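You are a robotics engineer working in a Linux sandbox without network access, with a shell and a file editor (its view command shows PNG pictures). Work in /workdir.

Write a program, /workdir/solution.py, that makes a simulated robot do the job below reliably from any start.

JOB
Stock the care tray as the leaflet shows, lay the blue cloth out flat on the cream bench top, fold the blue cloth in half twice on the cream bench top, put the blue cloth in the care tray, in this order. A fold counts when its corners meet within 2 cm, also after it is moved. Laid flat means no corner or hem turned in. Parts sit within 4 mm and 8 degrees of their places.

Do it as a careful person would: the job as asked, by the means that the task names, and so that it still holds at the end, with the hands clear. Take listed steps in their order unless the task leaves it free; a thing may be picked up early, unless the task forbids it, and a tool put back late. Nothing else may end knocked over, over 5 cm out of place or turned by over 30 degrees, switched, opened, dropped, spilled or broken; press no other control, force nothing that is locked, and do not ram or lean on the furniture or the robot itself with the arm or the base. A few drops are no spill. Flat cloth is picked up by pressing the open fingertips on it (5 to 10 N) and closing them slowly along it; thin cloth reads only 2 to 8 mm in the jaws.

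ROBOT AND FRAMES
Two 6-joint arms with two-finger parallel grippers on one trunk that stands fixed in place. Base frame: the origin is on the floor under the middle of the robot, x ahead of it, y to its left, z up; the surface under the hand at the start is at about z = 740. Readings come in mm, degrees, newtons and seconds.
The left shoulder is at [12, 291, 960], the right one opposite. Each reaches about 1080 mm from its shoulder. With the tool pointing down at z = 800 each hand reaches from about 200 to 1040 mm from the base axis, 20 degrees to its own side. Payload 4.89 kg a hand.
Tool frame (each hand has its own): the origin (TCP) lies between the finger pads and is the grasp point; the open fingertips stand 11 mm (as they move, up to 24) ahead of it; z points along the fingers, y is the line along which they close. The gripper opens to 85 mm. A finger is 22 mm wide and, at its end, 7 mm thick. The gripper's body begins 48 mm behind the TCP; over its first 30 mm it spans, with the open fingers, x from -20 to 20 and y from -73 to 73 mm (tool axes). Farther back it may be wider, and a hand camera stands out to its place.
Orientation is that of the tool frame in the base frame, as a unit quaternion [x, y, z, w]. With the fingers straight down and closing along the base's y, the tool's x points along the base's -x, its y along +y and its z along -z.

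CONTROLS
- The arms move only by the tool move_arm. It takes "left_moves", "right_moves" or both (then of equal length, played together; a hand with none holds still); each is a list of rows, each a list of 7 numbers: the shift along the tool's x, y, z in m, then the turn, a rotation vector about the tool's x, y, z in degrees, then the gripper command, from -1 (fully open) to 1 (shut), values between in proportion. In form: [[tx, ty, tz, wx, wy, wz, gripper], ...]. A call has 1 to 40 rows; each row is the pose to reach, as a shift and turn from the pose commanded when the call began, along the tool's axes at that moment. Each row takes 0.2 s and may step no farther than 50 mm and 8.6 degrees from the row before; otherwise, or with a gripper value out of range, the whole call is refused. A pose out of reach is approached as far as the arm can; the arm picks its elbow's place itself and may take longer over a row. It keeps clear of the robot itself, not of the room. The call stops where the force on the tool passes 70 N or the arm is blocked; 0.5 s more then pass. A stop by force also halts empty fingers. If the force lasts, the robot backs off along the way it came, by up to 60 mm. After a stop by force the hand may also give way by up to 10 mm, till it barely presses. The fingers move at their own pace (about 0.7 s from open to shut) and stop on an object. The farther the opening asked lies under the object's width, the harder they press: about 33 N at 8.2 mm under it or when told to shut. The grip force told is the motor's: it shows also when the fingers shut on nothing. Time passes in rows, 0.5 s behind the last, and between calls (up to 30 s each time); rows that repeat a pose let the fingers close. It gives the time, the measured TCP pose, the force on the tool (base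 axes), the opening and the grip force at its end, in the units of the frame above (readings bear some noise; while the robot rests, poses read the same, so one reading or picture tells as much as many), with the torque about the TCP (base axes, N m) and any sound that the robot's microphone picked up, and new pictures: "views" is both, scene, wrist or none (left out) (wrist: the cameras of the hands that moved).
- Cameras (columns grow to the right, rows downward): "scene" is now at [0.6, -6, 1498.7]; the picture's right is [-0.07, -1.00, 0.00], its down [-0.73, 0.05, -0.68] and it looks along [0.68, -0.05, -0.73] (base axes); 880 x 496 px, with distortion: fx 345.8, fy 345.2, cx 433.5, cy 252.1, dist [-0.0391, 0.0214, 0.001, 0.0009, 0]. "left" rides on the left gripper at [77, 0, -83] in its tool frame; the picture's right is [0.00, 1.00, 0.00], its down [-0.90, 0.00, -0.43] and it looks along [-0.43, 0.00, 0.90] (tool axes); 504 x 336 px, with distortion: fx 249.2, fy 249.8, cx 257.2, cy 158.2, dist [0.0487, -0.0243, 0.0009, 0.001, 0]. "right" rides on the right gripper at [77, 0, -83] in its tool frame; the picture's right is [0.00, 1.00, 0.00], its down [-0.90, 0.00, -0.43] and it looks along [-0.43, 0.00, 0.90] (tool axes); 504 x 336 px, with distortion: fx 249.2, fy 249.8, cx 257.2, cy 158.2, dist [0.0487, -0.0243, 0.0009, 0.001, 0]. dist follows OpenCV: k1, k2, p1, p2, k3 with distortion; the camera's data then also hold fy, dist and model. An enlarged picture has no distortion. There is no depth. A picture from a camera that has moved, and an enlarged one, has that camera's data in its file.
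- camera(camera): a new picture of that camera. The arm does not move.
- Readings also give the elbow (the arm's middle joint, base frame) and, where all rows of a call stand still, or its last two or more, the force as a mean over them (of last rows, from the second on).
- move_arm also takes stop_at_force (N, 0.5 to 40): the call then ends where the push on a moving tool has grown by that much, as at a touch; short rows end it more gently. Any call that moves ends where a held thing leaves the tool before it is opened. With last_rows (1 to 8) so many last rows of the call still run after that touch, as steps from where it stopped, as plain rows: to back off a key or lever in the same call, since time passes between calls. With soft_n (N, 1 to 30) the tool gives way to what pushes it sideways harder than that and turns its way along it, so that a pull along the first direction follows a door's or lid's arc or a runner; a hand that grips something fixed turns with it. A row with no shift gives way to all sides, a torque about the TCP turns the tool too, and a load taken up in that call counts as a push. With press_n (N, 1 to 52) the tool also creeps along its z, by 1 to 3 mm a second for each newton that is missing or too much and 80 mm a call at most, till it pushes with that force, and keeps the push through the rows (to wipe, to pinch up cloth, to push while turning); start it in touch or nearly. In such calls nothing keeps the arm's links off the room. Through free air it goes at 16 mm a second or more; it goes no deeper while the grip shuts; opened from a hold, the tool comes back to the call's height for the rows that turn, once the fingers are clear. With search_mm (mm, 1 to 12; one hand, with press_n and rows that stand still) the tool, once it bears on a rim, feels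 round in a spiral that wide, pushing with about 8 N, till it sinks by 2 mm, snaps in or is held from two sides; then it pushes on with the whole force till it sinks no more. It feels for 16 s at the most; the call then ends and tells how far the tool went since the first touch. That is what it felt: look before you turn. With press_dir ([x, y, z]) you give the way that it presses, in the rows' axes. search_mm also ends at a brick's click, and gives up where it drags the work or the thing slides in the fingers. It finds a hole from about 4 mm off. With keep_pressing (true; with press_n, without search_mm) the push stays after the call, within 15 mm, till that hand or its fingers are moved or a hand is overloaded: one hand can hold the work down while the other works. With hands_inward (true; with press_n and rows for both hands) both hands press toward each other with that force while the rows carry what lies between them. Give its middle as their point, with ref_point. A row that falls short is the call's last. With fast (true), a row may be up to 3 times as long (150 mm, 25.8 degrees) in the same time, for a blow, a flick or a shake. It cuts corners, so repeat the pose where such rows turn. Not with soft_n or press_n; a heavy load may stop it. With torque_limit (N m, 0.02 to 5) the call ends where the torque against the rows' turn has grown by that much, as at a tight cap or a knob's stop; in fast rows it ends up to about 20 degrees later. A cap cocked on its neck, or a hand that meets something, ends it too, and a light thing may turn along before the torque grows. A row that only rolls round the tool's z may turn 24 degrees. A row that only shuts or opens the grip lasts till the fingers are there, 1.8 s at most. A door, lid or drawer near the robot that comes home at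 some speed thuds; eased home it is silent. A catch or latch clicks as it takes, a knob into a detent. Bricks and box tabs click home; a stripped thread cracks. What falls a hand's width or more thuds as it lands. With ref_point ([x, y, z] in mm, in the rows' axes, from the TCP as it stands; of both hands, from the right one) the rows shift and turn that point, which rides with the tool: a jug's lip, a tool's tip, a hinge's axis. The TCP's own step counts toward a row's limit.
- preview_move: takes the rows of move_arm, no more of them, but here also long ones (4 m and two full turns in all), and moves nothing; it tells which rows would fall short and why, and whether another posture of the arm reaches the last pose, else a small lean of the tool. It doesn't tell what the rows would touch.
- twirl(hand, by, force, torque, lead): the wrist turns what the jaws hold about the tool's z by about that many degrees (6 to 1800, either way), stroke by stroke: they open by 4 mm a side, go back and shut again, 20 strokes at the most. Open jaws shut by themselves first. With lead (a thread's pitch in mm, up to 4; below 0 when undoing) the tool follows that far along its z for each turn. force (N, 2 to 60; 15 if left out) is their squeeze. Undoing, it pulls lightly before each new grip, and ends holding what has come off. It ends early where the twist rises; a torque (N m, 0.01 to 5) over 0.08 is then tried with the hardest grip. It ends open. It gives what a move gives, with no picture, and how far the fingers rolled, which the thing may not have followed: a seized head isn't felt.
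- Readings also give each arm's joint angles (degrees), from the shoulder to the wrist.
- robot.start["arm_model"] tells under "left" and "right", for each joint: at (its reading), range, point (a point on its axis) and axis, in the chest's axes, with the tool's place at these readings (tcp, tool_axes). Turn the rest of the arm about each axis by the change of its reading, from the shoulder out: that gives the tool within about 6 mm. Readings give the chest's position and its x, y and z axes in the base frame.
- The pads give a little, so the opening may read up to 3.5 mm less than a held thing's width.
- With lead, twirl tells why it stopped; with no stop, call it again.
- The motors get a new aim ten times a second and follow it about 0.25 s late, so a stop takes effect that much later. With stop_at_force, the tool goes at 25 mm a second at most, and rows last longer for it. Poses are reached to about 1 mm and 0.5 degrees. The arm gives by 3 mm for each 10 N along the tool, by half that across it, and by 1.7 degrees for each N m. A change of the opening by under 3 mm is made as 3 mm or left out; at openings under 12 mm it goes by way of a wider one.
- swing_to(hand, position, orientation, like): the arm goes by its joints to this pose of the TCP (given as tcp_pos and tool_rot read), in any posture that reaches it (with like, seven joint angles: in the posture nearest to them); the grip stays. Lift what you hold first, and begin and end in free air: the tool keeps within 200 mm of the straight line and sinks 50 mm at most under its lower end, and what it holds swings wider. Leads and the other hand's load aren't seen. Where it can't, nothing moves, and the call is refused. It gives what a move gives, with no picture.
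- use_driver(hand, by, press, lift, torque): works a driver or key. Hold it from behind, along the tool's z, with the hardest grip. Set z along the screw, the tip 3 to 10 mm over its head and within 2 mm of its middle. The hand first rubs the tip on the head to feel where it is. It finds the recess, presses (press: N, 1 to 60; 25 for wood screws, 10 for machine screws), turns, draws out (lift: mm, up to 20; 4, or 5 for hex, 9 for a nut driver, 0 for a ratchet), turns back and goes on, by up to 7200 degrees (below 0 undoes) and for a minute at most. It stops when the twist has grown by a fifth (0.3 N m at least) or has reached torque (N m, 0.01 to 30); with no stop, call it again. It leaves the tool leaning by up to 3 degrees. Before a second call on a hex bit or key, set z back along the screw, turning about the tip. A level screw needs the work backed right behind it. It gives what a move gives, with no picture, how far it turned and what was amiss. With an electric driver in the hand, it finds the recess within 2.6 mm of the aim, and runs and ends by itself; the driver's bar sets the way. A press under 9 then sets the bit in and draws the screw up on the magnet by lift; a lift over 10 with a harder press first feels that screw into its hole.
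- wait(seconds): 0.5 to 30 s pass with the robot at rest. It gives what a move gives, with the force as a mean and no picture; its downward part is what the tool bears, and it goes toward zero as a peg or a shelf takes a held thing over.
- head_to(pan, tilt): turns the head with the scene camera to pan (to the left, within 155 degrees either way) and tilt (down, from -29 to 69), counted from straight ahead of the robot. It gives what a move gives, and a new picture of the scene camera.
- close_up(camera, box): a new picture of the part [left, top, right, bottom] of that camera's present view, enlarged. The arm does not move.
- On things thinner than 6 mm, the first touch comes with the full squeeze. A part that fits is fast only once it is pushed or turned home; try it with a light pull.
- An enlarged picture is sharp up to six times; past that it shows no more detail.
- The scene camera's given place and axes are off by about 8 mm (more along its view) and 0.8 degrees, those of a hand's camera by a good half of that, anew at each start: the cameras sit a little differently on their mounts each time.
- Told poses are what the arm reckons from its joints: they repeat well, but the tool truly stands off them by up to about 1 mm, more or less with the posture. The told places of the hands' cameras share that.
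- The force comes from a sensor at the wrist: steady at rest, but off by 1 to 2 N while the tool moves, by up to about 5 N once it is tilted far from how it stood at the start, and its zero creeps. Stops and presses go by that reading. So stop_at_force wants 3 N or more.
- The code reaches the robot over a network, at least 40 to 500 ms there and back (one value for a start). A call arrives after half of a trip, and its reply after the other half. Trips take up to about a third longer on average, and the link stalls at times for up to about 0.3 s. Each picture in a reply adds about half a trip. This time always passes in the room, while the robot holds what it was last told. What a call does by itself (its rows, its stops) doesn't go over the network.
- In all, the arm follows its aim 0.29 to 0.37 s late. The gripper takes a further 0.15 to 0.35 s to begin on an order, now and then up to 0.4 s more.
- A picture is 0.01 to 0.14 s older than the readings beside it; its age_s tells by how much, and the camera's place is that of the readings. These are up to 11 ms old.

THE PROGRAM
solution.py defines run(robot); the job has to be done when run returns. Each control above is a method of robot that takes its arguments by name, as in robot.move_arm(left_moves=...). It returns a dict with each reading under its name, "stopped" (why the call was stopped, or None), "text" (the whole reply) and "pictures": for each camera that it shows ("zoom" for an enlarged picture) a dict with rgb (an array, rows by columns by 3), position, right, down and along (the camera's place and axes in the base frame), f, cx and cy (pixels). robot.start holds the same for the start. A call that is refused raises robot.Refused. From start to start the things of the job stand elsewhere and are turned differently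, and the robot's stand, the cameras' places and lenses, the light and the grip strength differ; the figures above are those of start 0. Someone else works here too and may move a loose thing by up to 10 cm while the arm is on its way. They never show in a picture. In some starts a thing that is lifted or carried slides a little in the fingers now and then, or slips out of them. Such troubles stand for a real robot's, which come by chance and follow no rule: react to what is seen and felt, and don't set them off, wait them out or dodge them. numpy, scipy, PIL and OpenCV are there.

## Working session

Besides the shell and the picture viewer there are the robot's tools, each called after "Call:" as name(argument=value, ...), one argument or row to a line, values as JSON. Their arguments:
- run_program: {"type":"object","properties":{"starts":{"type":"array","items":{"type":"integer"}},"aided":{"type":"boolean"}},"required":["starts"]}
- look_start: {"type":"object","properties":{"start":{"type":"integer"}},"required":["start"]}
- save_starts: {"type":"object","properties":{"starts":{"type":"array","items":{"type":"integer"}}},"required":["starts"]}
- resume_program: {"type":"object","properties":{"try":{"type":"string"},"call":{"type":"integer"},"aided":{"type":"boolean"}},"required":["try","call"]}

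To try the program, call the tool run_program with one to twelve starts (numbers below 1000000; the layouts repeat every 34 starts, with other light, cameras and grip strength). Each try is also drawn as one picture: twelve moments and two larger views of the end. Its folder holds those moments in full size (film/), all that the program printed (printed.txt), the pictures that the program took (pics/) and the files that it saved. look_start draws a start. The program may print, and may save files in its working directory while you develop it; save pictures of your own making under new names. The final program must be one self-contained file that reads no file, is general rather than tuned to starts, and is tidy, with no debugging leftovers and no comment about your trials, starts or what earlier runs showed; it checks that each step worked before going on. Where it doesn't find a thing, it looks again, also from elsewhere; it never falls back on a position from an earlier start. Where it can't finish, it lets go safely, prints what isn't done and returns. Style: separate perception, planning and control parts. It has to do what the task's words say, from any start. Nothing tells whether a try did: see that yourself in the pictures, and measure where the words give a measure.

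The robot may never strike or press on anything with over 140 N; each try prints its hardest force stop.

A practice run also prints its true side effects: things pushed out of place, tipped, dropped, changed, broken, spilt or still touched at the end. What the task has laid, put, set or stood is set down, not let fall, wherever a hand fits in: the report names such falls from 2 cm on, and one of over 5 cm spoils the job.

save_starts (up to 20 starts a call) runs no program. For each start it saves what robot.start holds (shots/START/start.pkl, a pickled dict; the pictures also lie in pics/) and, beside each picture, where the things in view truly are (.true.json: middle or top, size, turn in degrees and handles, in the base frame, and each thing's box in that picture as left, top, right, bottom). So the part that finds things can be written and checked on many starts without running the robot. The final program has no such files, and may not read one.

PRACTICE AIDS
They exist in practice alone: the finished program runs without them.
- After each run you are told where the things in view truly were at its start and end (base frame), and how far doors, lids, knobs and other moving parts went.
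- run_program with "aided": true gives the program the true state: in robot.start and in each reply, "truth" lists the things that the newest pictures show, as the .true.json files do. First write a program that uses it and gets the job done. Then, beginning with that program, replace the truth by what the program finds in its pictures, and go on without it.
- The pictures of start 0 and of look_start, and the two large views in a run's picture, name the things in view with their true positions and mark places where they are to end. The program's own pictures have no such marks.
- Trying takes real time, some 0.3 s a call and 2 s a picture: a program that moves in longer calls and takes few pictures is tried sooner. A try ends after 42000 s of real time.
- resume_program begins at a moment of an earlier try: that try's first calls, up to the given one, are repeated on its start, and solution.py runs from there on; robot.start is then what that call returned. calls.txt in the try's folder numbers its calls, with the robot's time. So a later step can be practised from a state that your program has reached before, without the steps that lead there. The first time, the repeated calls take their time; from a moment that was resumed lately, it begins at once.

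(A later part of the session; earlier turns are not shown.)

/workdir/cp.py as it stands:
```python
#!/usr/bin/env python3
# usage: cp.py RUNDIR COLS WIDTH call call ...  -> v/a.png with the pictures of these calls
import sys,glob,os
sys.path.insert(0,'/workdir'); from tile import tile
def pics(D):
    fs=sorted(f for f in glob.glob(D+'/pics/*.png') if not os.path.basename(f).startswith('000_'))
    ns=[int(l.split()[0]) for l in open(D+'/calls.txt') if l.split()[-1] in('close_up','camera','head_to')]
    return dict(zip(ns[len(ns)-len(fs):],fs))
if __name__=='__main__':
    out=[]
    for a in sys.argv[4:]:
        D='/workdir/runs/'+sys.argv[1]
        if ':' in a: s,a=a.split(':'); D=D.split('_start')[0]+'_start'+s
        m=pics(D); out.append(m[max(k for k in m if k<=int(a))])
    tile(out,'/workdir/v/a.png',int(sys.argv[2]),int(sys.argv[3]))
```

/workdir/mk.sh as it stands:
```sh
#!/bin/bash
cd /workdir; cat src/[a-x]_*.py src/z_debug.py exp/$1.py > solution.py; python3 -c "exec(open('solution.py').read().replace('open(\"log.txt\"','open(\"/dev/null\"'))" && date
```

```bash
cd /workdir && cat exp/fl.py exp/fl2.py; echo ------; sed -n 50,80p exp/f6.py; echo -----; cat exp/c1.py; echo ----; cat src/g_arms.py
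```

```text
def own():
    return np.array(truth("blue cloth")["own_corners"], float)
def report(tag, frame):
    C = own(); L = frame.local(C); D = np.linalg.norm(C[:, None] - C[None], axis=2)
    pairs = sorted((D[i, j], i, j) for i in range(4) for j in range(i))
    if pairs[2][0] > 100:
        out = []
        for d, i, j in pairs[:2]:
            lo, hi = sorted((i, j), key=lambda k: C[k, 2]); out.append((d, L[hi] - L[lo], "at", L[lo][:2]))
        note("GAP", tag, out, truth("blue cloth")["lies_open"])
    else:
        o = np.argsort(C[:, 2]); note("GAP", tag, D.max(), o, L[o] - L[o[0]], "at", L[o[0]], truth("blue cloth")["lies_open"])
def midline(outline, along=None):
    corners, _ = outline.quadrangle(); corners = np.array([at(c, BENCH_Z) for c in corners])
    mids = (corners + np.roll(corners, -1, 0)) / 2
    return [(Placed((mids[i] + mids[i + 2]) / 2, bearing(mids[i] - mids[i + 2]) - 90), norm(mids[i] - mids[i + 2])) for i in (0, 1)]
def drape(sp, stations, opening, force=None, pre=0, open_to=36):
    control = sp.control
    ok = sp.pinch({h: p[0] for h, p in stations.items()}, opening)
    if pre:
        d = unit(stations["left"][0].p - stations["right"][0].p)
        stations = {h: [Pose(q.p + (1 if h == "left" else -1) * pre / 2 * unit(at(a.p - b.p)), q.R) for q, a, b in zip(stations[h], stations["left"], stations["right"])] for h in HANDS}
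    sp.follow({h: p[1:2] for h, p in stations.items()}, 25)
    sp.follow({h: p[2:-3] for h, p in stations.items()}, 25)
    control.look_closely("scene", (control.pose("left").p + control.pose("right").p) / 2 - UP * 70, 190); note("hang", own())
    sp.follow({h: p[-3:] for h, p in stations.items()}, 20)
    control.look_closely("scene", (control.pose("left").p + control.pose("right").p) / 2, 190)
    return stations
def iron(sp, a, b, force=3, inset=26, stroke=30):
    control, arms, w = sp.control, sp.arms, sp.world; d = unit(at(a - b)); best = None
    for order in ((1, -1), (-1, 1)):
        st, cost = {}, 0
        for h, s in zip(HANDS, order):
            p = at(a if s > 0 else b, BENCH_Z) - s * d * inset; q = p + s * d * stroke; ops = []
            for yaw in (bearing(p - arms[h].base) + t for t in (0, 30, -30)):
                far = max((p, q), key=lambda x: apart(x, arms[h].base)); pose = pinch_pose(arms[h], w, far, yaw, 0.0)
                if pose: ops.append((strain(arms[h], pose), [fingertips_at(p, pose.R), fingertips_at(q, pose.R)]))
            if ops: c, st[h] = min(ops, key=lambda o: o[0]); cost += c + 0.05 * apart(p, arms[h].base)
        if len(st) == 2 and clear_way(arms, w, st) and (best is None or cost < best[0]): best = (cost, st)
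    if not best: note("no iron"); return
    st = best[1]; sp.hover({h: p[0] for h, p in st.items()}, 0.0)
    control.move({h: [Pose(p[0].p + UP * 3, p[0].R)] for h, p in st.items()}, 18)
    control.play({h: [Pose(control.pose(h).p + (p[1].p - p[0].p) * t, control.pose(h).R) for t in (0, 0, 0, 0, .15, .3, .45, .6, .8, 1)] for h, p in st.items()}, press_n=force)
    control.lift(HANDS, 50, 25)
def drape2(sp, stations, opening, force, first, tag):
    control = sp.control; C0 = own()
    sp.pinch({h: p[0] for h, p in stations.items()}, opening, force)
    control.look("scene"); note("drawn", first.local(C0)[:, :2], (first.local(own()) - first.local(C0))[:, 0])
    sp.follow({h: p[1:2] for h, p in stations.items()}, 25)
    sp.follow({h: p[2:-3] for h, p in stations.items()}, 25)
    control.look_closely("scene", (control.pose("left").p + control.pose("right").p) / 2 - UP * 70, 170); note("PIC", _N[0], "hang", own()[:, 2])
    sp.follow({h: p[-3:] for h, p in stations.items()}, 20)
------
    sp.follow({h: p[2:-3] for h, p in stations.items()}, 25)
    control.look_closely("scene", (control.pose("left").p + control.pose("right").p) / 2 - UP * 70, 170); note("PIC", _N[0], "hang", own()[:, 2])
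    sp.follow({h: p[-3:] for h, p in stations.items()}, 20)
def run(robot):
    try:
        control, survey = resumed(robot); sp = ClothHandling(control, survey); w = control.world; arms = sp.arms
        rd = lambda: [(control.opening(h), control.state[h + "_grip_force"]) for h in HANDS]
        for end in (8, 5, 3):
            control.grip(HANDS, 40); control.grip(HANDS, end); a = rd(); control.play({h: [control.pose(h)] * 5 for h in HANDS}); note("AIR", end, a, rd())
        for k, end in enumerate((6, 4.5, 3, 8, 0)):
            o = sp.look(); l, n = min(midline(o), key=lambda m: askew(arms, m[0])); l = Placed(l.point((0, 60, -60, 30, -30)[k], 0), l.yaw)
            hold = pair_holds(arms, w, line_pinches(l, n), 40)[0][1]
            sp.hover(hold, 40); control.move({h: [Pose(p.p + UP * 2, p.R)] for h, p in hold.items()}, 18)
            control.play({h: [control.pose(h)] * 4 for h in HANDS}, dict.fromkeys(HANDS, [40] * 3 + [end]), press_n=6); a = rd()
            control.lift(HANDS, 60, 15); b = rd(); control.play({h: [control.pose(h)] * 5 for h in HANDS}); c = rd()
            d = unit(at(control.pose("left").p - control.pose("right").p)); f0 = control.force("right") - control.force("left"); T = []
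            for _ in range(5):
                control.play({h: [Pose(control.pose(h).p + d * s * 2, control.pose(h).R)] * 3 for h, s in zip(HANDS, (1, -1))}); T.append((control.force("right") - control.force("left") - f0) @ d / 2)
            control.look_closely("left", control.pose("left").p + control.pose("left").R[:, 2] * 20, 35)
            note("PIC", _N[0], end, a, b, c, T, rd(), truth("blue cloth") and truth("blue cloth")["top_z"])
            control.move({h: [Pose(p.p + UP * 4, p.R)] for h, p in hold.items()}, 15)
            control.play({h: [control.pose(h)] * 3 for h in HANDS}, dict.fromkeys(HANDS, (end, end, 50)), press_n=5); control.lift(HANDS, 60)
    except Exception:
        note(traceback.format_exc())
-----
def run(robot):
    world = World(); control = Control(robot, world); survey = Survey(control)
    try:
        survey.first_look()
        pickle.dump((control.mounts, survey.references, [(t.centre, t.yaw) for t in (world.bench, world.tray, world.leaflet)]), open("cal.pkl", "wb"))
        survey.find_items()
        Spreading(control, survey).run()
        note("FLAT")
    except Exception:
        note(traceback.format_exc())
----


# ======================================================================================
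# Planning
# ======================================================================================

CAMERA_ON_TOOL = np.array([77.0, 0.0, -83.0])
FULL_OPENING = 85.0


def fingertip_lead(opening):
    """How far the fingertips stand ahead of the TCP."""
    return 24.0 - 13.0 * (opening / FULL_OPENING) ** 2.3


def hand_spheres(opening):
    """Fingers, gripper body and camera as spheres (x, y, z, radius) in the tool's frame."""
    half, tip = opening / 2, fingertip_lead(opening)
    spheres = [(0, 0, z, 39) for z in (-95, -130, -165)] + [(0, 0, -70, 24), (45, 0, -100, 17), (77, 0, -90, 25)]
    spheres += [(-36, 0, z, 17) for z in (-85, -115)]
    for side in (-1, 1):
        spheres += [(x, side * (half + 4), z, 5) for x in (-6, 6) for z in (tip - 5, tip - 15)]
        spheres += [(0, side * (half + 10), tip - 30, 12), (0, side * (half + 14), tip - 48, 16),
                    (0, side * (38 + half * 0.38), -62, 20)]
    return np.array(spheres, float)


class Arm:
    """Reach and bulk of one arm, with its elbow up."""
    UPPER, FORE, OFFSET, WRIST, TOOL = 425.0, 392.0, 134.0, 100.0, 242.0
    ROLL = 171.0

    def __init__(self, hand, start):
        self.hand, self.side = hand, 1.0 if hand == "left" else -1.0
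        self.base = np.array(start["chest position"], float) + start["arm_model"][hand]["point"][0]

    def facing(self, pose):
        """Bearing of the plane in which the arm bends."""
        reach = pose.p - self.TOOL * pose.R[:, 2] - self.base
        return bearing(reach) + self.side * math.degrees(math.asin(self.OFFSET / max(apart(reach, (0, 0)), 135.0)))

    def _wrist(self, pose):
        outward = heading(self.facing(pose))
        normal = np.array([-outward[1], outward[0], 0.0])
        link = unit(cross(pose.R[:, 2], normal))
        centre = pose.p - self.TOOL * pose.R[:, 2]
        knuckle = centre - self.WRIST * link - self.base
        return outward, -self.side * normal, link, centre, knuckle @ outward, knuckle[2]

    def slack(self, pose):
        """Room left to the ends of the arm's range, in mm; negative out of reach."""
        _, _, link, _, out, up = self._wrist(pose)
        stretch = math.hypot(out, up)
        roll = math.degrees(math.acos(min(max(-link @ pose.R[:, 0], -1.0), 1.0)))
        return min(self.UPPER + self.FORE - stretch, stretch - 260.0, 5.0 * (self.ROLL - roll))

    def spheres(self, pose, opening):
        outward, inward, link, centre, out, up = self._wrist(pose)
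        stretch = min(math.hypot(out, up), self.UPPER + self.FORE)
        rise = math.atan2(up, out) + math.acos(min(1.0, (self.UPPER ** 2 + stretch ** 2 - self.FORE ** 2)
                                                   / (2 * self.UPPER * stretch)))
        elbow = self.base + self.UPPER * (math.cos(rise) * outward + math.sin(rise) * UP)
        end = self.base + out * outward + up * UP
        knuckle = centre - self.WRIST * link
        links = ((self.base + 138 * inward, elbow + 138 * inward, 6, 62), (elbow + 150 * inward, elbow, 3, 62),
                 (elbow, end, 8, 46), (end - 15 * inward, knuckle, 4, 44), (knuckle - 15 * link, centre, 3, 44),
                 (centre - 15 * pose.R[:, 2], centre + 50 * pose.R[:, 2], 2, 44))
        parts = [np.column_stack([first + np.outer(np.arange(count) / (count - 1), last - first), [radius] * count])
                 for first, last, count, radius in links]
        hand = hand_spheres(opening)
        hand[:, :3] = pose.p + hand[:, :3] @ pose.R.T
        return np.vstack(parts + [hand])

    def _lean_and_yaw(self, pose):
        axis = cross(-UP, pose.R[:, 2])
        lean = unit(axis) * math.degrees(math.atan2(norm(axis), -pose.R[2, 2]))
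        facing = self.facing(pose)
        return lean, facing + wrap(yaw_of(rotation(-lean) @ pose.R) - facing)

    def steps_between(self, first, last, pace):
        (lean, yaw), (last_lean, last_yaw) = self._lean_and_yaw(first), self._lean_and_yaw(last)
        turn = math.hypot(norm(last_lean - lean), last_yaw - yaw)
        return max(1, math.ceil(norm(last.p - first.p) / pace), math.ceil(turn / 7.5))

    def between(self, first, last, count):
        """count poses up to the last one, rolling the way round that the wrist allows."""
        (lean, yaw), (last_lean, last_yaw) = self._lean_and_yaw(first), self._lean_and_yaw(last)
        return [Pose(first.p + t * (last.p - first.p),
                     rotation(lean + t * (last_lean - lean)) @ tool_axes(yaw + t * (last_yaw - yaw)))
                for t in np.arange(1, count + 1) / count]

    def reaching(self, yaw, place, slack=15.0, most=36):
        """The pose with this yaw that leans outward no more than it has to; place gives the TCP for the axes."""
        upright = tool_axes(yaw)
        outward = bearing(place(upright) - self.base)
        for lean in range(0, most + 1, 3):
            axes = leaned(upright, outward, lean)
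            pose = Pose(place(axes), axes)
            if self.slack(pose) >= slack:
                return pose
        return None

    def viewpoint(self, target, distance, yaw, sight=(-12.0, 0.0), most=36):
        """A pose from which the hand's camera sees the target; sight: angles from the tool's z to its x and y."""
        ray = unit([math.tan(math.radians(sight[0])), math.tan(math.radians(sight[1])), 1.0])
        return self.reaching(yaw, lambda axes: target - axes @ (ray * distance + CAMERA_ON_TOOL), most=most)

    def rest(self):
        """Out of the way, and out of the scene camera's sight of the bench."""
        return Pose(np.array([400.0, self.side * 520.0, 1060.0]), tool_axes(0))


def gap_between(spheres, others):
    distances = np.linalg.norm(spheres[:, None, :3] - others[None, :, :3], axis=2)
    return float((distances - spheres[:, 3:] - others[:, 3]).min())


def item_spheres(item):
    kind = item.kind
    heights = np.linspace(kind.radius, kind.height - kind.radius, 4)
    return np.column_stack([item.foot + heights[:, None] * item.axis, [kind.radius * 1.25] * 4])


def item_distance(item, points):
    along = (points - item.foot) @ item.axis
    radial = np.linalg.norm(points - item.foot - along[..., None] * item.axis, axis=-1)
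    distances = []
    for low, high, radius, _, _ in item.kind.bands:
        out = np.stack([radial - radius, np.maximum(low - along, along - high)], -1)
        distances.append(np.linalg.norm(np.maximum(out, 0), axis=-1) + np.minimum(out.max(-1), 0))
    return np.min(distances, 0)


class World:
    """What is known of the things on the bench. heap: spheres round the cloth while it is to be left alone."""

    def __init__(self):
        self.bench = self.tray = self.leaflet = self.heap = None
        self.items = {}
        self.stocked = []

    def empty_holes(self):
        return [kind for kind in LEAFLET_ORDER if kind not in self.stocked]

    def standing(self):
        seated = [Item(kind, self.tray.hole(kind, Tray.FLOOR), UP) for kind in self.stocked]
        return seated + [item for kind, item in self.items.items() if kind not in self.stocked]

    def distance(self, points, but=None):
        """From the points to the nearest thing, leaving out the item of one kind."""
        distances = [thing.distance(points) for thing in (self.tray, self.leaflet) if thing]
        distances += [item_distance(item, points) for item in self.standing() if item.kind is not but]
        if self.heap is not None:
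            distances.append(np.linalg.norm(points[..., None, :] - self.heap, axis=-1).min(-1) - 35)
        return np.min(distances, 0) if distances else np.full(points.shape[:-1], 1e3)

    def resting_places(self, plan, kind, in_tray=False):
        """The places of the plan where an item could be."""
        points = plan.points.reshape(-1, 3)
        points = points[self.bench.inset(points) > 0]
        heights = self.tray.support(points)
        points = (points + heights[:, None] * UP)[(heights == 0) | in_tray]
        return points[self.distance(points + UP * kind.radius, kind) > kind.radius - 8]

    def roomy_places(self, near, kind):
        """Places on the bench with room all round, the nearest first."""
        points = self.resting_places(Plan.around(near, 500, BENCH_Z, 50.0), kind)
        points = points[(self.distance(points + UP * 20, kind) > 85) & (self.bench.inset(points) > 70)]
        return sorted(points, key=lambda point: apart(point, near))

    def clearance(self, spheres, but=None):
        """From the spheres to the nearest thing, and from all but the fingers to the bench."""
        bulky = spheres[spheres[:, 3] > 16]
        return float(min((self.distance(spheres[:, :3], but) - spheres[:, 3]).min(),
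                         (bulky[:, 2] - bulky[:, 3] - BENCH_Z).min(initial=1e3)))


def plan_route(arm, world, start, goal, opening, others, load=None, pace=45.0):
    """Poses from start to goal that keep clear of things and of the other arm, as low and direct as may be.

    load: the held item, in the tool's frame."""
    def room(pose):
        spheres = arm.spheres(pose, opening)
        free = min(world.clearance(spheres, load and load.kind), gap_between(spheres, others) - 15)
        if load:
            carried = item_spheres(Item(load.kind, pose.p + pose.R @ load.foot, pose.R @ load.axis))
            free = min(free, (world.distance(carried[:, :3], load.kind) - carried[:, 3]).min() + 12)
        return free

    needed = min(20.0, room(start) - 2, room(goal) - 2)
    low = max(start.p[2], goal.p[2])
    detours = [[]]
    for pull in (0.0, 0.12, 0.3):
        for z in (low, low + 30, low + 70, low + 130):
            detours.append([Pose(at(pose.p + pull * (arm.base - pose.p), z), pose.R) for pose in (start, goal)])
    detours.append([Pose(start.p + UP * 40, start.R), arm.rest(), Pose(goal.p + UP * 40, goal.R)])
    for detour in detours:
        stations, poses = [start] + detour + [goal], []
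        for first, last in zip(stations, stations[1:]):
            if norm(last.p - first.p) > 0.01 or last is goal or not np.allclose(first.R, last.R):
                poses += arm.between(first, last, arm.steps_between(first, last, pace))
        halfway = [Pose((a.p + b.p) / 2, b.R) for a, b in zip([start] + poses, poses)]
        if all(arm.slack(pose) > 1 for pose in poses) and all(room(pose) >= needed for pose in poses + halfway):
            return poses
    return None
```

```bash
cd /workdir && ./res.sh f6 019_start1 019_start3 019_start4 019_start6 && ls runs | tail -30 && cat lg.sh tp.sh
```

```text
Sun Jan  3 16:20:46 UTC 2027
018_start4
018_start5
018_start6
019_start1
019_start2
019_start3
019_start4
019_start5
019_start6
020_start2
021_start2
022_start5
023_start5
024_start5
025_start2
026_start5
027_start2
028_start1
029_start1
030_start1
031_start6
032_start1
033_start1
034_start1
035_start1
036_start1
037_start1
038_start1
039_start6
040_start6
#!/bin/bash
# usage: lg.sh RUN PATTERN [NLINES]  : filtered logs
cd /workdir; for d in runs/$1; do echo "== ${d#runs/}"; grep -E "$2" $d/log.txt | grep -v "^ *File\|STOP stopped in row .* the force on the tool ch" | sed -E 's/\.0*([], )])/\1/g; s/(worktop|wood|beeswax|touch-up) //; s/^ +//' | cut -c1-${W:-130} | tail -${3:-100}; done
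#!/bin/bash
# usage: tp.sh COLS WIDTH RUN... : tiles pictures named in PIC lines and plan views
cd /workdir; rm -f v/a.png; python3 - "$@" <<'P'
import sys,glob,re; sys.path.insert(0,'/workdir')
from cp import pics; from tile import tile
out=[]
for r in sys.argv[3:]:
  for D in sorted(glob.glob('runs/'+r+'*')):
    m=pics(D); L=open(D+'/log.txt').read().split('\n'); last=int(open(D+'/calls.txt').read().strip().split('\n')[-1].split()[0])
    n=max(int(x) for l in L for x in re.findall(r'^ *\d+ #(\d+)',l)); base=last-n; k=0
    for l in L:
        t=l.split()
        if len(t)>3 and t[2]=='PIC': out.append(m[max(c for c in m if c<=int(t[3])+base)])
        if len(t)>3 and t[2]=='TRUE':
            k+=1
            if k>1: out.append(D+'/cl_%02d.png'%k)
tile(out,'v/a.png',int(sys.argv[1]),int(sys.argv[2]))
P
```

Call:
resume_program(
  try="019_start1",
  call=179,
  aided=true,
)

```text
start 1: the program ran to its end; ended at 573 s after 112 calls; force stops 0; side effects: none; picture: runs/041_start1/film.png
truly, at the start (base frame, mm): care tray middle [660.0, -220.0, 760.0], turned -90.0 degrees; worktop oil bottle middle [703.0, -525.0, 793.0], turned -90.0 degrees; wood soap bottle middle [539.0, -427.0, 789.0], turned -2.0 degrees; beeswax jar middle [886.0, -215.0, 766.0], turned -69.0 degrees; touch-up stick middle [895.0, -307.0, 775.0], turned -139.0 degrees; touch-up pen middle [897.0, -132.0, 776.0], turned -73.0 degrees; blue cloth middle [661.0, 143.0, 757.0], its own corners [[657.0, 269.0, 741.0], [666.0, 164.0, 740.0], [752.0, 32.0, 741.0], [601.0, 159.0, 741.0]], 26% lying open; cream bench top top [880.0, -50.0, 740.0], turned -90.0 degrees; care tray top [660.0, -174.0, 746.0], turned -90.0 degrees
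truly, at the end (base frame, mm): care tray middle [660.0, -220.0, 760.0], turned -90.0 degrees; beeswax jar middle [886.0, -215.0, 766.0], turned -69.0 degrees; touch-up pen middle [897.0, -132.0, 776.0], turned -73.0 degrees; blue cloth middle [700.0, 165.0, 744.0], its own corners [[791.0, 304.0, 747.0], [765.0, 43.0, 741.0], [588.0, 25.0, 741.0], [611.0, 322.0, 741.0]], 64% lying open; cream bench top top [880.0, -50.0, 740.0], turned -90.0 degrees; care tray top [660.0, -174.0, 746.0], turned -90.0 degrees; care kit leaflet middle [1058.0, -144.0, 873.0], turned -95.0 degrees
```

```bash
cd /workdir && W=400 ./lg.sh '041*' 'AIR|PIC|TRUE|Error|STOP' && ./tp.sh 5 330 041
```

```text
== 041_start1
384 #6 AIR 8 ((8.40 0.10) (7.60 0)) ((8.40 0.10) (7.60 0.10))
389 #9 AIR 5 ((4.80 0) (5.60 0.10)) ((4.80 0.10) (5.60 0))
394 #12 AIR 3 ((3.60 0) (3.20 0)) ((3.60 0.10) (3.20 0))
398 #16 TRUE 0.94 [[852,289,748],[816,7,741],[531,35,741],[572,318,744]]
413 #21    STOP stopped in row 3 (right hand): the held thing left the tool; the commanded pose is now the measured one
422 #29 PIC 29 6 ((6.40 2.10) (5.60 0.10)) ((5.60 0) (6 0.10)) ((5.60 0) (6 0)) (-0.06 -0.43 0.02 0.01 -0.02) ((5.60 0.10) (6 0)) 767.0
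434 #36 TRUE 0.91 [[851,288,748],[813,16,741],[538,36,741],[582,325,741]]
457 #49 PIC 49 4.50 ((4.80 1.40) (5.20 2.80)) ((4 0.20) (4 0)) ((4 0.30) (4 0.20)) (0.12 0.09 -0.18 0.14 0.27) ((4 0) (4 0.20)) 810.0
469 #56 TRUE 0.72 [[790,302,748],[787,20,741],[541,21,747],[588,294,741]]
494 #69 PIC 69 3 ((2 11.2) (2.40 10)) ((2 11.2) (2 10.1)) ((2 11.3) (2 10.6)) (0.43 1.27 3.12 5.58 6.98) ((2 11.2) (2 9.70)) 813.0
507 #76 TRUE 0.71 [[801,299,747],[764,39,742],[561,12,742],[599,305,741]]
522 #81    STOP stopped in row 4 (right hand): the held thing left the tool; the commanded pose is now the measured one
530 #89 PIC 89 8 ((8.40 0.60) (5.60 2.10)) ((8 0) (4.40 0.10)) ((8 0) (7.20 0.10)) (0.10 0.20 0.26 0.44 0.24) ((8 0) (7.20 0.10)) 770.0
543 #96 TRUE 0.67 [[787,305,750],[767,42,741],[599,3,741],[589,300,741]]
568 #109 PIC 109 0 ((3.20 2.10) (2.80 20.5)) ((2 21.1) (2.40 21)) ((2 20.4) (2.40 20.9)) (-0.15 0.45 1.50 3.30 4.90) ((2 20.3) (2.40 20.2)) 815.0
```

View /workdir/v/a.png

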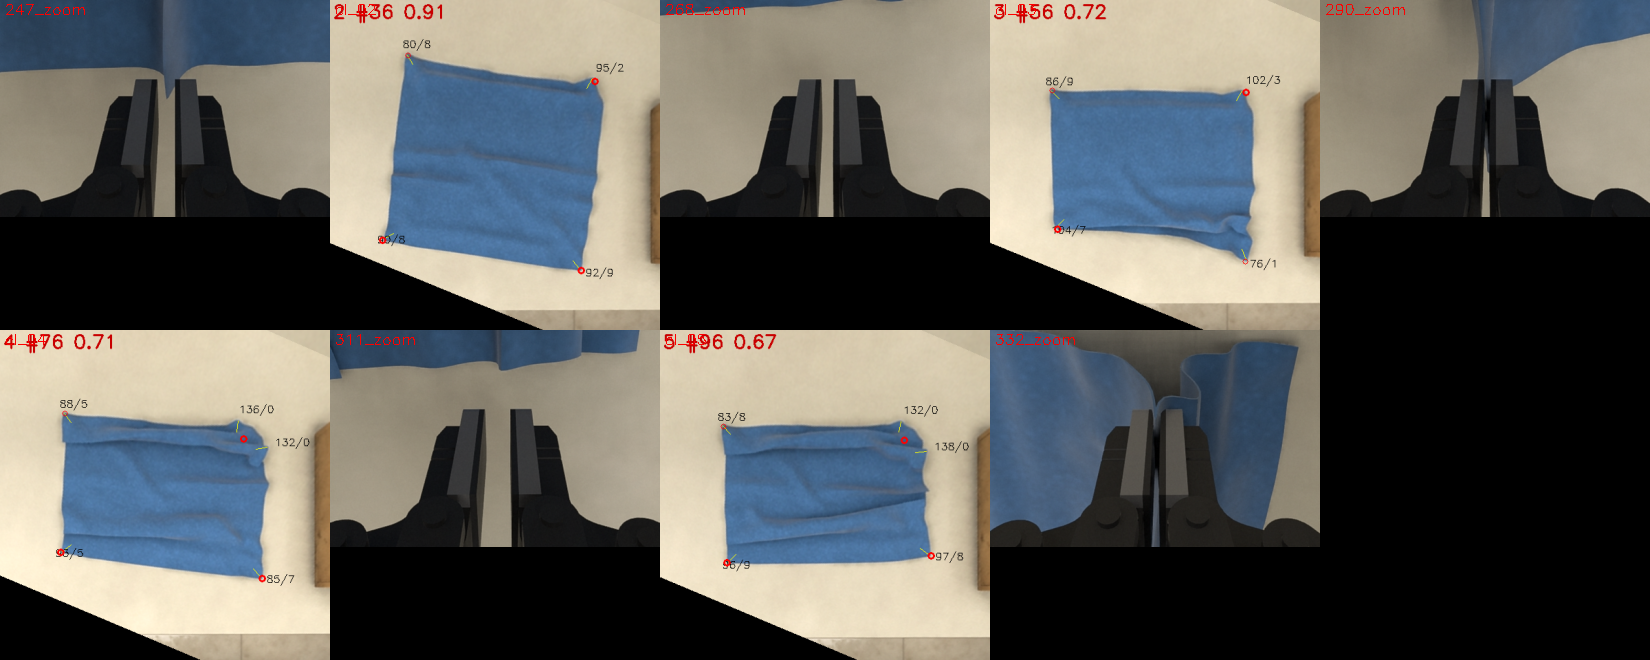

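```bash
cd /workdir && for f in d1 d2 d3 d4 d5; do echo "### $f"; cat exp/$f.py | cut -c1-260; done; for r in 02[0-7]*; do :; done; W=160 ./lg.sh '02[0-7]*' 'TRUE' 8
```

```text
### d1
def run(robot):
    try:
        control, survey = resumed(robot); sp = Spreading(control, survey); w = control.world
        sp.site = plan_site(sp.arms, w); sp.lines = trail_lines(sp.arms, w, sp.site); sp.marks, sp.missed = [], []
        st0 = sp.stretch
        def stretch(stations):
            stations = st0(stations)
            for way, seq in ((sp.site.axes[0], (60, -60, 60, -60, 60, -60, 0, 0, 0, 0, 0, 0)), (UP, (0, 140, 0, 140, 0, 140, 140, 70, 0, 0, 0))):
                control.move({h: [Pose(stations[h][0].p - sp.site.axes[0] * 0 + UP * 10, stations[h][0].R)] for h in HANDS})
                r = control.play({h: [Pose(control.pose(h).p + way * a, control.pose(h).R) for a in seq] for h in HANDS}, fast=True)
                note("shake", r, control.opening("left"), control.opening("right")); hang(); note(np.array(truth("blue cloth")["own_corners"]))
            return stations
        sp.stretch = stretch
        o = sp.look()
        tips = sorted(o.tips, key=lambda t: -t.point[1] + t.point[0])[:2]
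        sp.spread(o, [(t, 1) for t in tips]); sp.look()
    except Exception:
        note(traceback.format_exc())
### d2
def run(robot):
    try:
        control, survey = resumed(robot); sp = Spreading(control, survey); w = control.world
        for k in range(3):
            o = sp.look(); C = np.array(truth("blue cloth")["own_corners"])
            i = int(np.argmax([norm(at(o.nearest(c) - c)) for c in C])); c = C[i]
            if apart(o.nearest(c), c) < 6: break
            inward = bearing(C[i - 2] - c); d = heading(inward)
            near = o.points[np.linalg.norm(o.points - c, axis=1) < 60]; fold = at(c, BENCH_Z) + d * ((near - c) @ d).min()
            note("ear", i, c, fold, inward)
            under = c[2] < 743
            op = 0.0 if under else 14.0
            start = fold + d * (8 if under else 27)
            opts = [(strain(sp.arms[h], p), h, p) for h in HANDS for t in (90, -90) for p in [pinch_pose(sp.arms[h], w, start, inward + t, op)] if p]
            _, h, p = min(opts, key=lambda x: x[0])
            sp.hover({h: p}, op); control.look_closely(h, start, 60)
            control.move({h: [Pose(p.p + UP * 3, p.R)]}, 18)
            now = control.pose(h)
            if under:
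                control.play({h: [now] * 3 + [Pose(now.p + d * s, now.R) for s in range(5, 46, 5)]}, press_n=5)
            else:
                ops = [14, 14, 14] + list(range(22, 71, 8))
                control.play({h: [Pose(now.p - d * (x - 14) / 2, now.R) for x in ops]}, {h: ops}, press_n=6)
            note(control.force(h)); control.look_closely(h, start, 60)
            control.lift([h], 50); control.look_closely(h, start, 60)
        else: sp.look()
    except Exception:
        note(traceback.format_exc())
### d3
def run(robot):
    try:
        control, survey = resumed(robot); sp = Spreading(control, survey); w = control.world
        for k in range(2):
            o = sp.look(); C = np.array(truth("blue cloth")["own_corners"])
            i = int(np.argmax([norm(at(o.nearest(c) - c)) for c in C])); c = C[i]
            if apart(o.nearest(c), c) < 6: break
            inward = bearing(C[i - 2] - c); d = heading(inward)
            near = o.points[np.linalg.norm(o.points - c, axis=1) < 60]; fold = at(c, BENCH_Z) + d * ((near - c) @ d).min()
            note("ear", i, c, fold, inward)
            start = fold + d * 45; hold = fold + d * 200
            h, a = "right", "left"
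            p = min([p for t in (0, 180, 90, -90) for p in [pinch_pose(sp.arms[h], w, start, inward + t, 0)] if p], key=lambda p: strain(sp.arms[h], p))
            q = pinch_pose(sp.arms[a], w, hold, inward + 150, 20.0)
            note(sp.hover({h: p, a: q}, 0.0))
            control.move({h: [Pose(p.p + UP * 3, p.R)], a: [Pose(q.p + UP * 3, q.R)]}, 18)
            control.play({a: [control.pose(a)] * 3}, press_n=15, keep_pressing=True)
            now = control.pose(h)
            control.play({h: [now] * 3 + [Pose(now.p - d * s, now.R) for s in range(5, 46, 5)]}, press_n=3)
            note(control.force(h), control.force(a)); control.look_closely(h, fold, 60); now = control.pose(h)
            control.play({h: [Pose(now.p - d * s, now.R) for s in range(5, 56, 5)]}, press_n=3)
            note(control.force(h), control.force(a)); control.look_closely(h, fold, 60)
            control.lift(HANDS, 50); control.look_closely(h, fold, 60)
        else: sp.look()
    except Exception:
        note(traceback.format_exc())
### d4
def run(robot):
    try:
        control, survey = resumed(robot); sp = Spreading(control, survey); w = control.world
        sp.site = plan_site(sp.arms, w); sp.lines = trail_lines(sp.arms, w, sp.site); sp.marks, sp.missed = [], []
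        o = sp.look(); C = np.array(truth("blue cloth")["own_corners"]); c = at(C[3], BENCH_Z)
        inward = bearing(C[1] - c); d = heading(inward)
        def hangtest(tag):
            o = sp.look(); C = np.array(truth("blue cloth")["own_corners"])
            tip = min(o.tips, key=lambda t: apart(t.point, C[1])); h = "left"
            p = min([p for t in (0, 180, 30, -30) for p in [pinch_pose(sp.arms[h], w, bite(tip).point, tip.inward + t)] if p], key=lambda p: strain(sp.arms[h], p))
            sp.pinch({h: p}, 44.0); m = at(C.mean(0), BENCH_Z + 430)
            control.move({h: [air_pose(sp.arms[h], m, p.R)]}); control.turn_head(m - UP * 300); control.look_closely("scene", m - UP * 370, 70)
            C = np.array(truth("blue cloth")["own_corners"]); note(tag, "diag", norm(C[1] - C[3]))
        h = "left"
        p = min([p for t in (0, 180, 90, -90) for p in [pinch_pose(sp.arms[h], w, c - d * 4, inward + t, 0)] if p], key=lambda p: strain(sp.arms[h], p))
        sp.hover({h: p}, 0.0); control.look_closely(h, c, 35)
        control.move({h: [Pose(p.p + UP * 3, p.R)]}, 18)
        now = control.pose(h)
        control.play({h: [now] * 6}, press_n=30); note(control.force(h), control.pose(h).p - p.p)
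        control.lift([h], 50); control.look_closely(h, c, 35)
        hangtest("press")
    except Exception:
        note(traceback.format_exc())
### d5
VAR = [(0, 20, 0, 56), (14, 16, 0, 44), (-14, 16, 0, 44), (0, 14, 90, 50), (14, 16, 45, 44), (-14, 16, -45, 44)]
def run(robot):
    try:
        control, survey = resumed(robot); sp = Spreading(control, survey); w = control.world
        for side, deep, twist, op in VAR:
            o = sp.look(); C = np.array(truth("blue cloth")["own_corners"]); c = at(C[3], BENCH_Z)
            note("edges", norm(C[3] - C[0]), norm(C[3] - C[2]), norm(C[3] - C[1]))
            if min(norm(C[3] - C[0]), norm(C[3] - C[2])) > 274 and apart(o.nearest(c), c) < 5: break
            inward = bearing(C[1] - c); d = heading(inward)
            near = o.points[np.linalg.norm(o.points - c, axis=1) < 60]; s = (near - c) @ d
            fold = at(near[s < s.min() + 7].mean(0), BENCH_Z)
            pt = fold + d * deep + heading(inward + 90) * side
            _, h, p = min([(strain(sp.arms[h], p), h, p) for h in HANDS for t in (0, 180) for p in [pinch_pose(sp.arms[h], w, pt, inward + twist + t, op)] if p], key=lambda x: x[0])
            note("try", side, deep, twist, op, sp.pinch({h: p}, op))
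            now = control.pose(h)
            control.move({h: [Pose(now.p + UP * 40 + d * 15, now.R), Pose(now.p - d * 6, now.R)]}, 15)
            sp.release([h], op, 5); control.look_closely(h, fold, 50)
        else: sp.look()
    except Exception:
        note(traceback.format_exc())
== 020_start2
203 #7 TRUE 0.92 [[537,305,741],[719,518,741],[930,318,745],[718,156,741]]
248 #34 TRUE 0.89 [[529,310,742],[716,512,742],[927,321,745],[709,158,741]]
== 021_start2
202 #7 TRUE 0.92 [[537,305,741],[719,518,741],[930,318,745],[718,156,741]]
214 #20 TRUE 0.89 [[537,305,741],[719,518,741],[930,318,745],[718,189,741]]
225 #33 TRUE 0.83 [[537,305,741],[719,518,741],[930,318,745],[719,228,742]]
238 #49 TRUE 0.78 [[537,304,741],[719,518,741],[929,314,745],[718,261,743]]
== 022_start5
345 #7 TRUE 0.72 [[776,121,741],[920,317,741],[867,485,741],[668,341,749]]
358 #20 TRUE 0.82 [[750,120,741],[920,317,741],[832,511,741],[635,345,743]]
373 #36 TRUE 0.93 [[704,124,741],[918,299,741],[774,525,741],[583,352,744]]
387 #52 TRUE 0.95 [[676,130,741],[894,297,741],[740,533,741],[540,359,747]]
== 023_start5
345 #7 TRUE 0.72 [[776,121,741],[920,317,741],[867,485,741],[668,341,749]]
382 #27 TRUE 0.62 [[752,127,741],[920,317,741],[867,502,741],[706,371,753]]
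== 024_start5
345 #7 TRUE 0.72 [[776,121,741],[920,317,741],[867,485,741],[668,341,749]]
355 #18 TRUE 0.72 [[776,121,741],[920,317,741],[867,485,741],[668,341,746]]
== 025_start2
202 #7 TRUE 0.92 [[537,305,741],[719,518,741],[930,318,745],[718,156,741]]
214 #21 TRUE 0.92 [[537,305,741],[719,518,741],[930,318,745],[718,156,741]]
== 026_start5
344 #7 TRUE 0.72 [[776,121,741],[920,317,741],[867,485,741],[668,341,749]]
364 #19 TRUE 0.72 [[736,127,741],[920,317,741],[835,505,741],[662,338,749]]
381 #31 TRUE 0.76 [[733,125,741],[920,317,741],[826,509,741],[648,346,761]]
401 #43 TRUE 0.78 [[719,128,741],[920,316,741],[813,511,741],[640,338,754]]
419 #55 TRUE 0.80 [[705,126,741],[920,302,741],[794,513,741],[626,340,769]]
438 #67 TRUE 0.80 [[686,134,741],[914,293,741],[794,517,741],[607,344,766]]
454 #79 TRUE 0.84 [[670,131,741],[905,280,741],[768,517,741],[591,336,770]]
== 027_start2
202 #7 TRUE 0.92 [[537,305,741],[719,518,741],[930,318,745],[718,156,741]]
233 #24 TRUE 0.92 [[517,303,741],[725,504,741],[922,286,745],[724,127,741]]
259 #38 TRUE 0.92 [[517,293,741],[726,495,741],[918,271,745],[707,112,741]]
286 #52 TRUE 0.93 [[517,291,741],[726,494,741],[921,275,745],[726,107,741]]
307 #64 TRUE 0.96 [[516,281,741],[723,479,741],[927,269,745],[713,99,741]]
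329 #79 TRUE 0.95 [[512,271,741],[727,467,741],[922,247,745],[721,98,741]]
356 #93 TRUE 0.96 [[518,245,741],[726,446,741],[929,233,744],[728,73,741]]
```

```bash
cd /workdir && sed -n 1,135p src/p_stock.py
```

```text
# ======================================================================================
# The steps of the job
# ======================================================================================

class Survey:
    """Finds the things and keeps the world up to date."""

    def __init__(self, control):
        self.control, self.world, self.references = control, control.world, {}

    def reference(self, view):
        if view.camera not in self.references:
            self.references[view.camera] = bench_colour(view)
        return bench_colour_in(view, self.references[view.camera])

    def first_look(self):
        control, world = self.control, self.world
        control.rest()
        world.bench = find_bench(control.turn_head((720, 0, BENCH_Z)))
        view = control.turn_head(world.bench.point(250, -100))
        world.leaflet = find_leaflet(view, world.bench, self.reference(view))
        self.find_tray()
        self.calibrate()
        view = control.look("scene")
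        world.bench = find_bench(view)
        world.leaflet = find_leaflet(view, world.bench, self.reference(view))

    def find_tray(self):
        """From the head, and from other angles of the head if it is not seen at once."""
        control, world = self.control, self.world
        for aside in (None, -300, 300):
            view = control.look("scene") if aside is None else control.turn_head(world.bench.point(250, aside))
            rough = spot_tray(view, world.bench, self.reference(view))
            if rough is None:
                continue
            close = control.enlarge(view, rough.centre, 200)
            if not world.empty_holes():
                yaw = rough.yaw if abs(wrap(rough.yaw - world.tray.yaw)) < 90 else rough.yaw + 180
                world.tray = Tray(rough.centre, yaw)
                return
            score, tray = max((match_holes(close, Tray(rough.centre, rough.yaw + turn), world.empty_holes(), 25, 7)
                               for turn in (0, 180)), key=lambda match: match[0])
            if score > 0.3:
                world.tray = fit_tray([close], [tray], world.empty_holes(), control.mounts)[0]
                return
        raise Trouble("the care tray was not found")

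    def calibrate(self):
        """Finds how the cameras sit on their mounts from several views of the tray."""
        control, world = self.control, self.world
        tray, views, guesses = world.tray, [], []
        corners = [tray.point(u, v, 35) for u in (-155, 155) for v in (-112, 112)]
        for hand in HANDS:
            arm = control.arms[hand]
            target = tray.point(45, 0, 35)
            facing = bearing(target - arm.base)
            for turn, distance, sight in ((-85, 290, (-18, 0)), (-40, 400, (-15, 20)), (0, 250, (-18, 0)),
                                          (0, 430, (-30, 0)), (40, 400, (-15, -20)), (85, 290, (-18, 0))):
                pose = arm.viewpoint(target, distance, facing + turn, sight)
                if pose is None or pose.p[2] < BENCH_Z + 150 or control.travel(hand, pose, FULL_OPENING):
                    continue
                whole = control.look(hand)
                view = control.enlarge(whole, corners, 12)
                score, guess = match_holes(view, tray, LEAFLET_ORDER, 40, 4)
                if score > 0.3:
                    views.append(view)
                    guesses.append(guess)
                if distance > 420 or hand not in self.references:
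                    self.references[hand] = bench_colour(whole)
            control.rest([hand])
        cameras = [hand for hand in HANDS if sum(view.camera == hand for view in views) >= 2]
        if not cameras:
            raise Trouble("the hand cameras did not see the care tray")
        world.tray, control.mounts, _ = fit_tray(views, guesses, LEAFLET_ORDER, control.mounts, cameras)
        close = control.look_closely("scene", corners, 20)
        guess = match_holes(close, tray, LEAFLET_ORDER, 25, 4)[1]
        control.mounts = fit_tray([close], [guess], LEAFLET_ORDER, control.mounts, ["scene"], world.tray)[1]

    def spot_items(self, view, kinds, plan):
        """Notes those of the kinds that the view shows upright on the bench."""
        for kind in kinds:
            score, item = spot_item(view, self.reference(view), kind, self.world.resting_places(plan, kind))
            if score > 0.5:
                self.world.items[kind] = item

    def find_items(self):
        """Looks over the bench round the tray from the head."""
        control, world = self.control, self.world
        whole = control.look("scene")
        cloth = spot_cloth(whole, self.reference(whole), world.bench)
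        world.heap = None if cloth is None else cloth[::15] + UP * 5
        middle = world.bench.local(world.tray.centre)[1]
        corners = [world.bench.point(u, middle + v, z) for u in (0, 560) for v in (-560, 260) for z in (0, 110)]
        view = control.enlarge(whole, corners)
        self.spot_items(view, world.empty_holes(), Plan(np.min(corners, 0), np.max(corners, 0), BENCH_Z, 3.5))

    def overlook(self, target, distance=380, sights=(-25, -5)):
        """Brings a hand's camera over the target. Returns that hand, or None."""
        control = self.control
        for hand in sorted(HANDS, key=lambda hand: apart(control.arms[hand].base, target)):
            arm = control.arms[hand]
            for sight in sights:
                pose = arm.viewpoint(target, distance, bearing(target - arm.base), (sight, 0))
                if pose:
                    control.rest([OTHER[hand]])
                    if not control.travel(hand, pose, FULL_OPENING):
                        return hand
        return None

    def search(self, kind, last_seen):
        """Looks for an item, upright or lying: first where it was last, then all over the bench."""
        control, world = self.control, self.world
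        across = world.bench.local(world.tray.centre)[1]
        targets = [world.bench.point(u, across + v) for v in (-270, 0, -500, 230) for u in (350, 140)]
        for target in ([] if last_seen is None else [at(last_seen, BENCH_Z)]) + targets:
            hand = world.bench.inset(target) > -100 and self.overlook(target)
            if not hand:
                continue
            whole, found = control.look(hand), []
            places = world.resting_places(Plan.around(target, 210, BENCH_Z, 3.5), kind, True)
            for axes in ((UP,), [heading(yaw) for yaw in range(0, 360, 15)]):
                score, guess = spot_item(whole, self.reference(whole), kind, places, axes)
                note("search", kind.name, score, guess and (guess.foot, guess.axis))
                if score > 0.25:
                    found.append(self.measure(hand, guess, 12, whole)[1:])
            item, share = max(found, key=lambda each: each[1], default=(None, 0))
            if share > 0.72:
                world.items[kind] = item
                return item
        return None

    def measure(self, hand, known, search, whole=None):
        """Measures an item within search of its known place. Returns the view, the item or None, and the share seen."""
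```

```bash
cd /workdir && sed -e 's/for end in (8, 5, 3):/for end in (4, 3.5, 2.5, 2):/' -e 's/enumerate((6, 4.5, 3, 8, 0))/enumerate((4.0, 3.6, 3.3, 3.8))/' exp/f6.py > exp/f7.py && ./res.sh f7 019_start1 019_start3 019_start4 019_start6
```

```text
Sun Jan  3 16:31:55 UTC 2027
```

Call:
resume_program(
  try="019_start1",
  call=179,
  aided=true,
)

```text
start 1: the program ran to its end; ended at 544 s after 95 calls; force stops 0; side effects: none; picture: runs/042_start1/film.png
truly, at the start (base frame, mm): care tray middle [660.0, -220.0, 760.0], turned -90.0 degrees; worktop oil bottle middle [703.0, -525.0, 793.0], turned -90.0 degrees; wood soap bottle middle [539.0, -427.0, 789.0], turned -2.0 degrees; beeswax jar middle [886.0, -215.0, 766.0], turned -69.0 degrees; touch-up stick middle [895.0, -307.0, 775.0], turned -139.0 degrees; touch-up pen middle [897.0, -132.0, 776.0], turned -73.0 degrees; blue cloth middle [661.0, 143.0, 757.0], its own corners [[657.0, 269.0, 741.0], [666.0, 164.0, 740.0], [752.0, 32.0, 741.0], [601.0, 159.0, 741.0]], 26% lying open; cream bench top top [880.0, -50.0, 740.0], turned -90.0 degrees; care tray top [660.0, -174.0, 746.0], turned -90.0 degrees
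truly, at the end (base frame, mm): care tray middle [660.0, -220.0, 760.0], turned -90.0 degrees; beeswax jar middle [886.0, -215.0, 766.0], turned -69.0 degrees; blue cloth middle [659.0, 177.0, 747.0], its own corners [[790.0, 303.0, 749.0], [710.0, 24.0, 741.0], [578.0, 44.0, 750.0], [603.0, 305.0, 741.0]], 55% lying open; care tray top [660.0, -174.0, 746.0], turned -90.0 degrees
```

```bash
cd /workdir && W=400 ./lg.sh '042*' 'AIR|PIC|Error|STOP'
```

```text
== 042_start1
384 #6 AIR 4 ((4.40 0) (3.60 0)) ((4.40 0) (3.60 0))
388 #9 AIR 3.50 ((2.80 0.10) (3.60 0)) ((2.80 0) (3.60 0))
393 #12 AIR 2.50 ((1.60 0.10) (3.20 0.10)) ((1.60 0) (3.20 0))
398 #15 AIR 2 ((1.60 0) (2 0.10)) ((1.60 0) (2 0.10))
421 #24    STOP stopped in row 4 (right hand): the held thing left the tool; the commanded pose is now the measured one
429 #32 PIC 32 4 ((3.20 0) (2 18.9)) ((3.60 0) (3.60 0.10)) ((3.60 0) (3.60 0.10)) (0.04 0.10 0.28 0.31 0.04) ((3.60 0) (3.60 0.10)) 753.0
458 #44    STOP stopped in row 4 (right hand): the held thing left the tool; the commanded pose is now the measured one
466 #52 PIC 52 3.60 ((2.80 0) (4 1.40)) ((3.20 0) (3.20 0.10)) ((3.20 0.10) (3.20 0.10)) (0.17 0.05 0.43 0.66 0.27) ((3.20 0) (3.20 0)) 813.0
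494 #64    STOP stopped in row 4 (left hand): the held thing left the tool; the commanded pose is now the measured one
502 #72 PIC 72 3.30 ((2.40 9.30) (4.80 2.40)) ((4.40 0.10) (2.80 0)) ((4.40 0) (2.80 0.10)) (-0.13 0.04 0.11 -0.28 -0.11) ((4.40 0) (2.80 0.40)) 809.0
539 #92 PIC 92 3.80 ((3.60 2.10) (3.60 3.50)) ((3.20 1.90) (2.40 0.60)) ((3.20 1.90) (2.40 1.20)) (-0.03 0.30 0.40 0.92 1.71) ((3.20 2.60) (2.40 1)) 815.0
```

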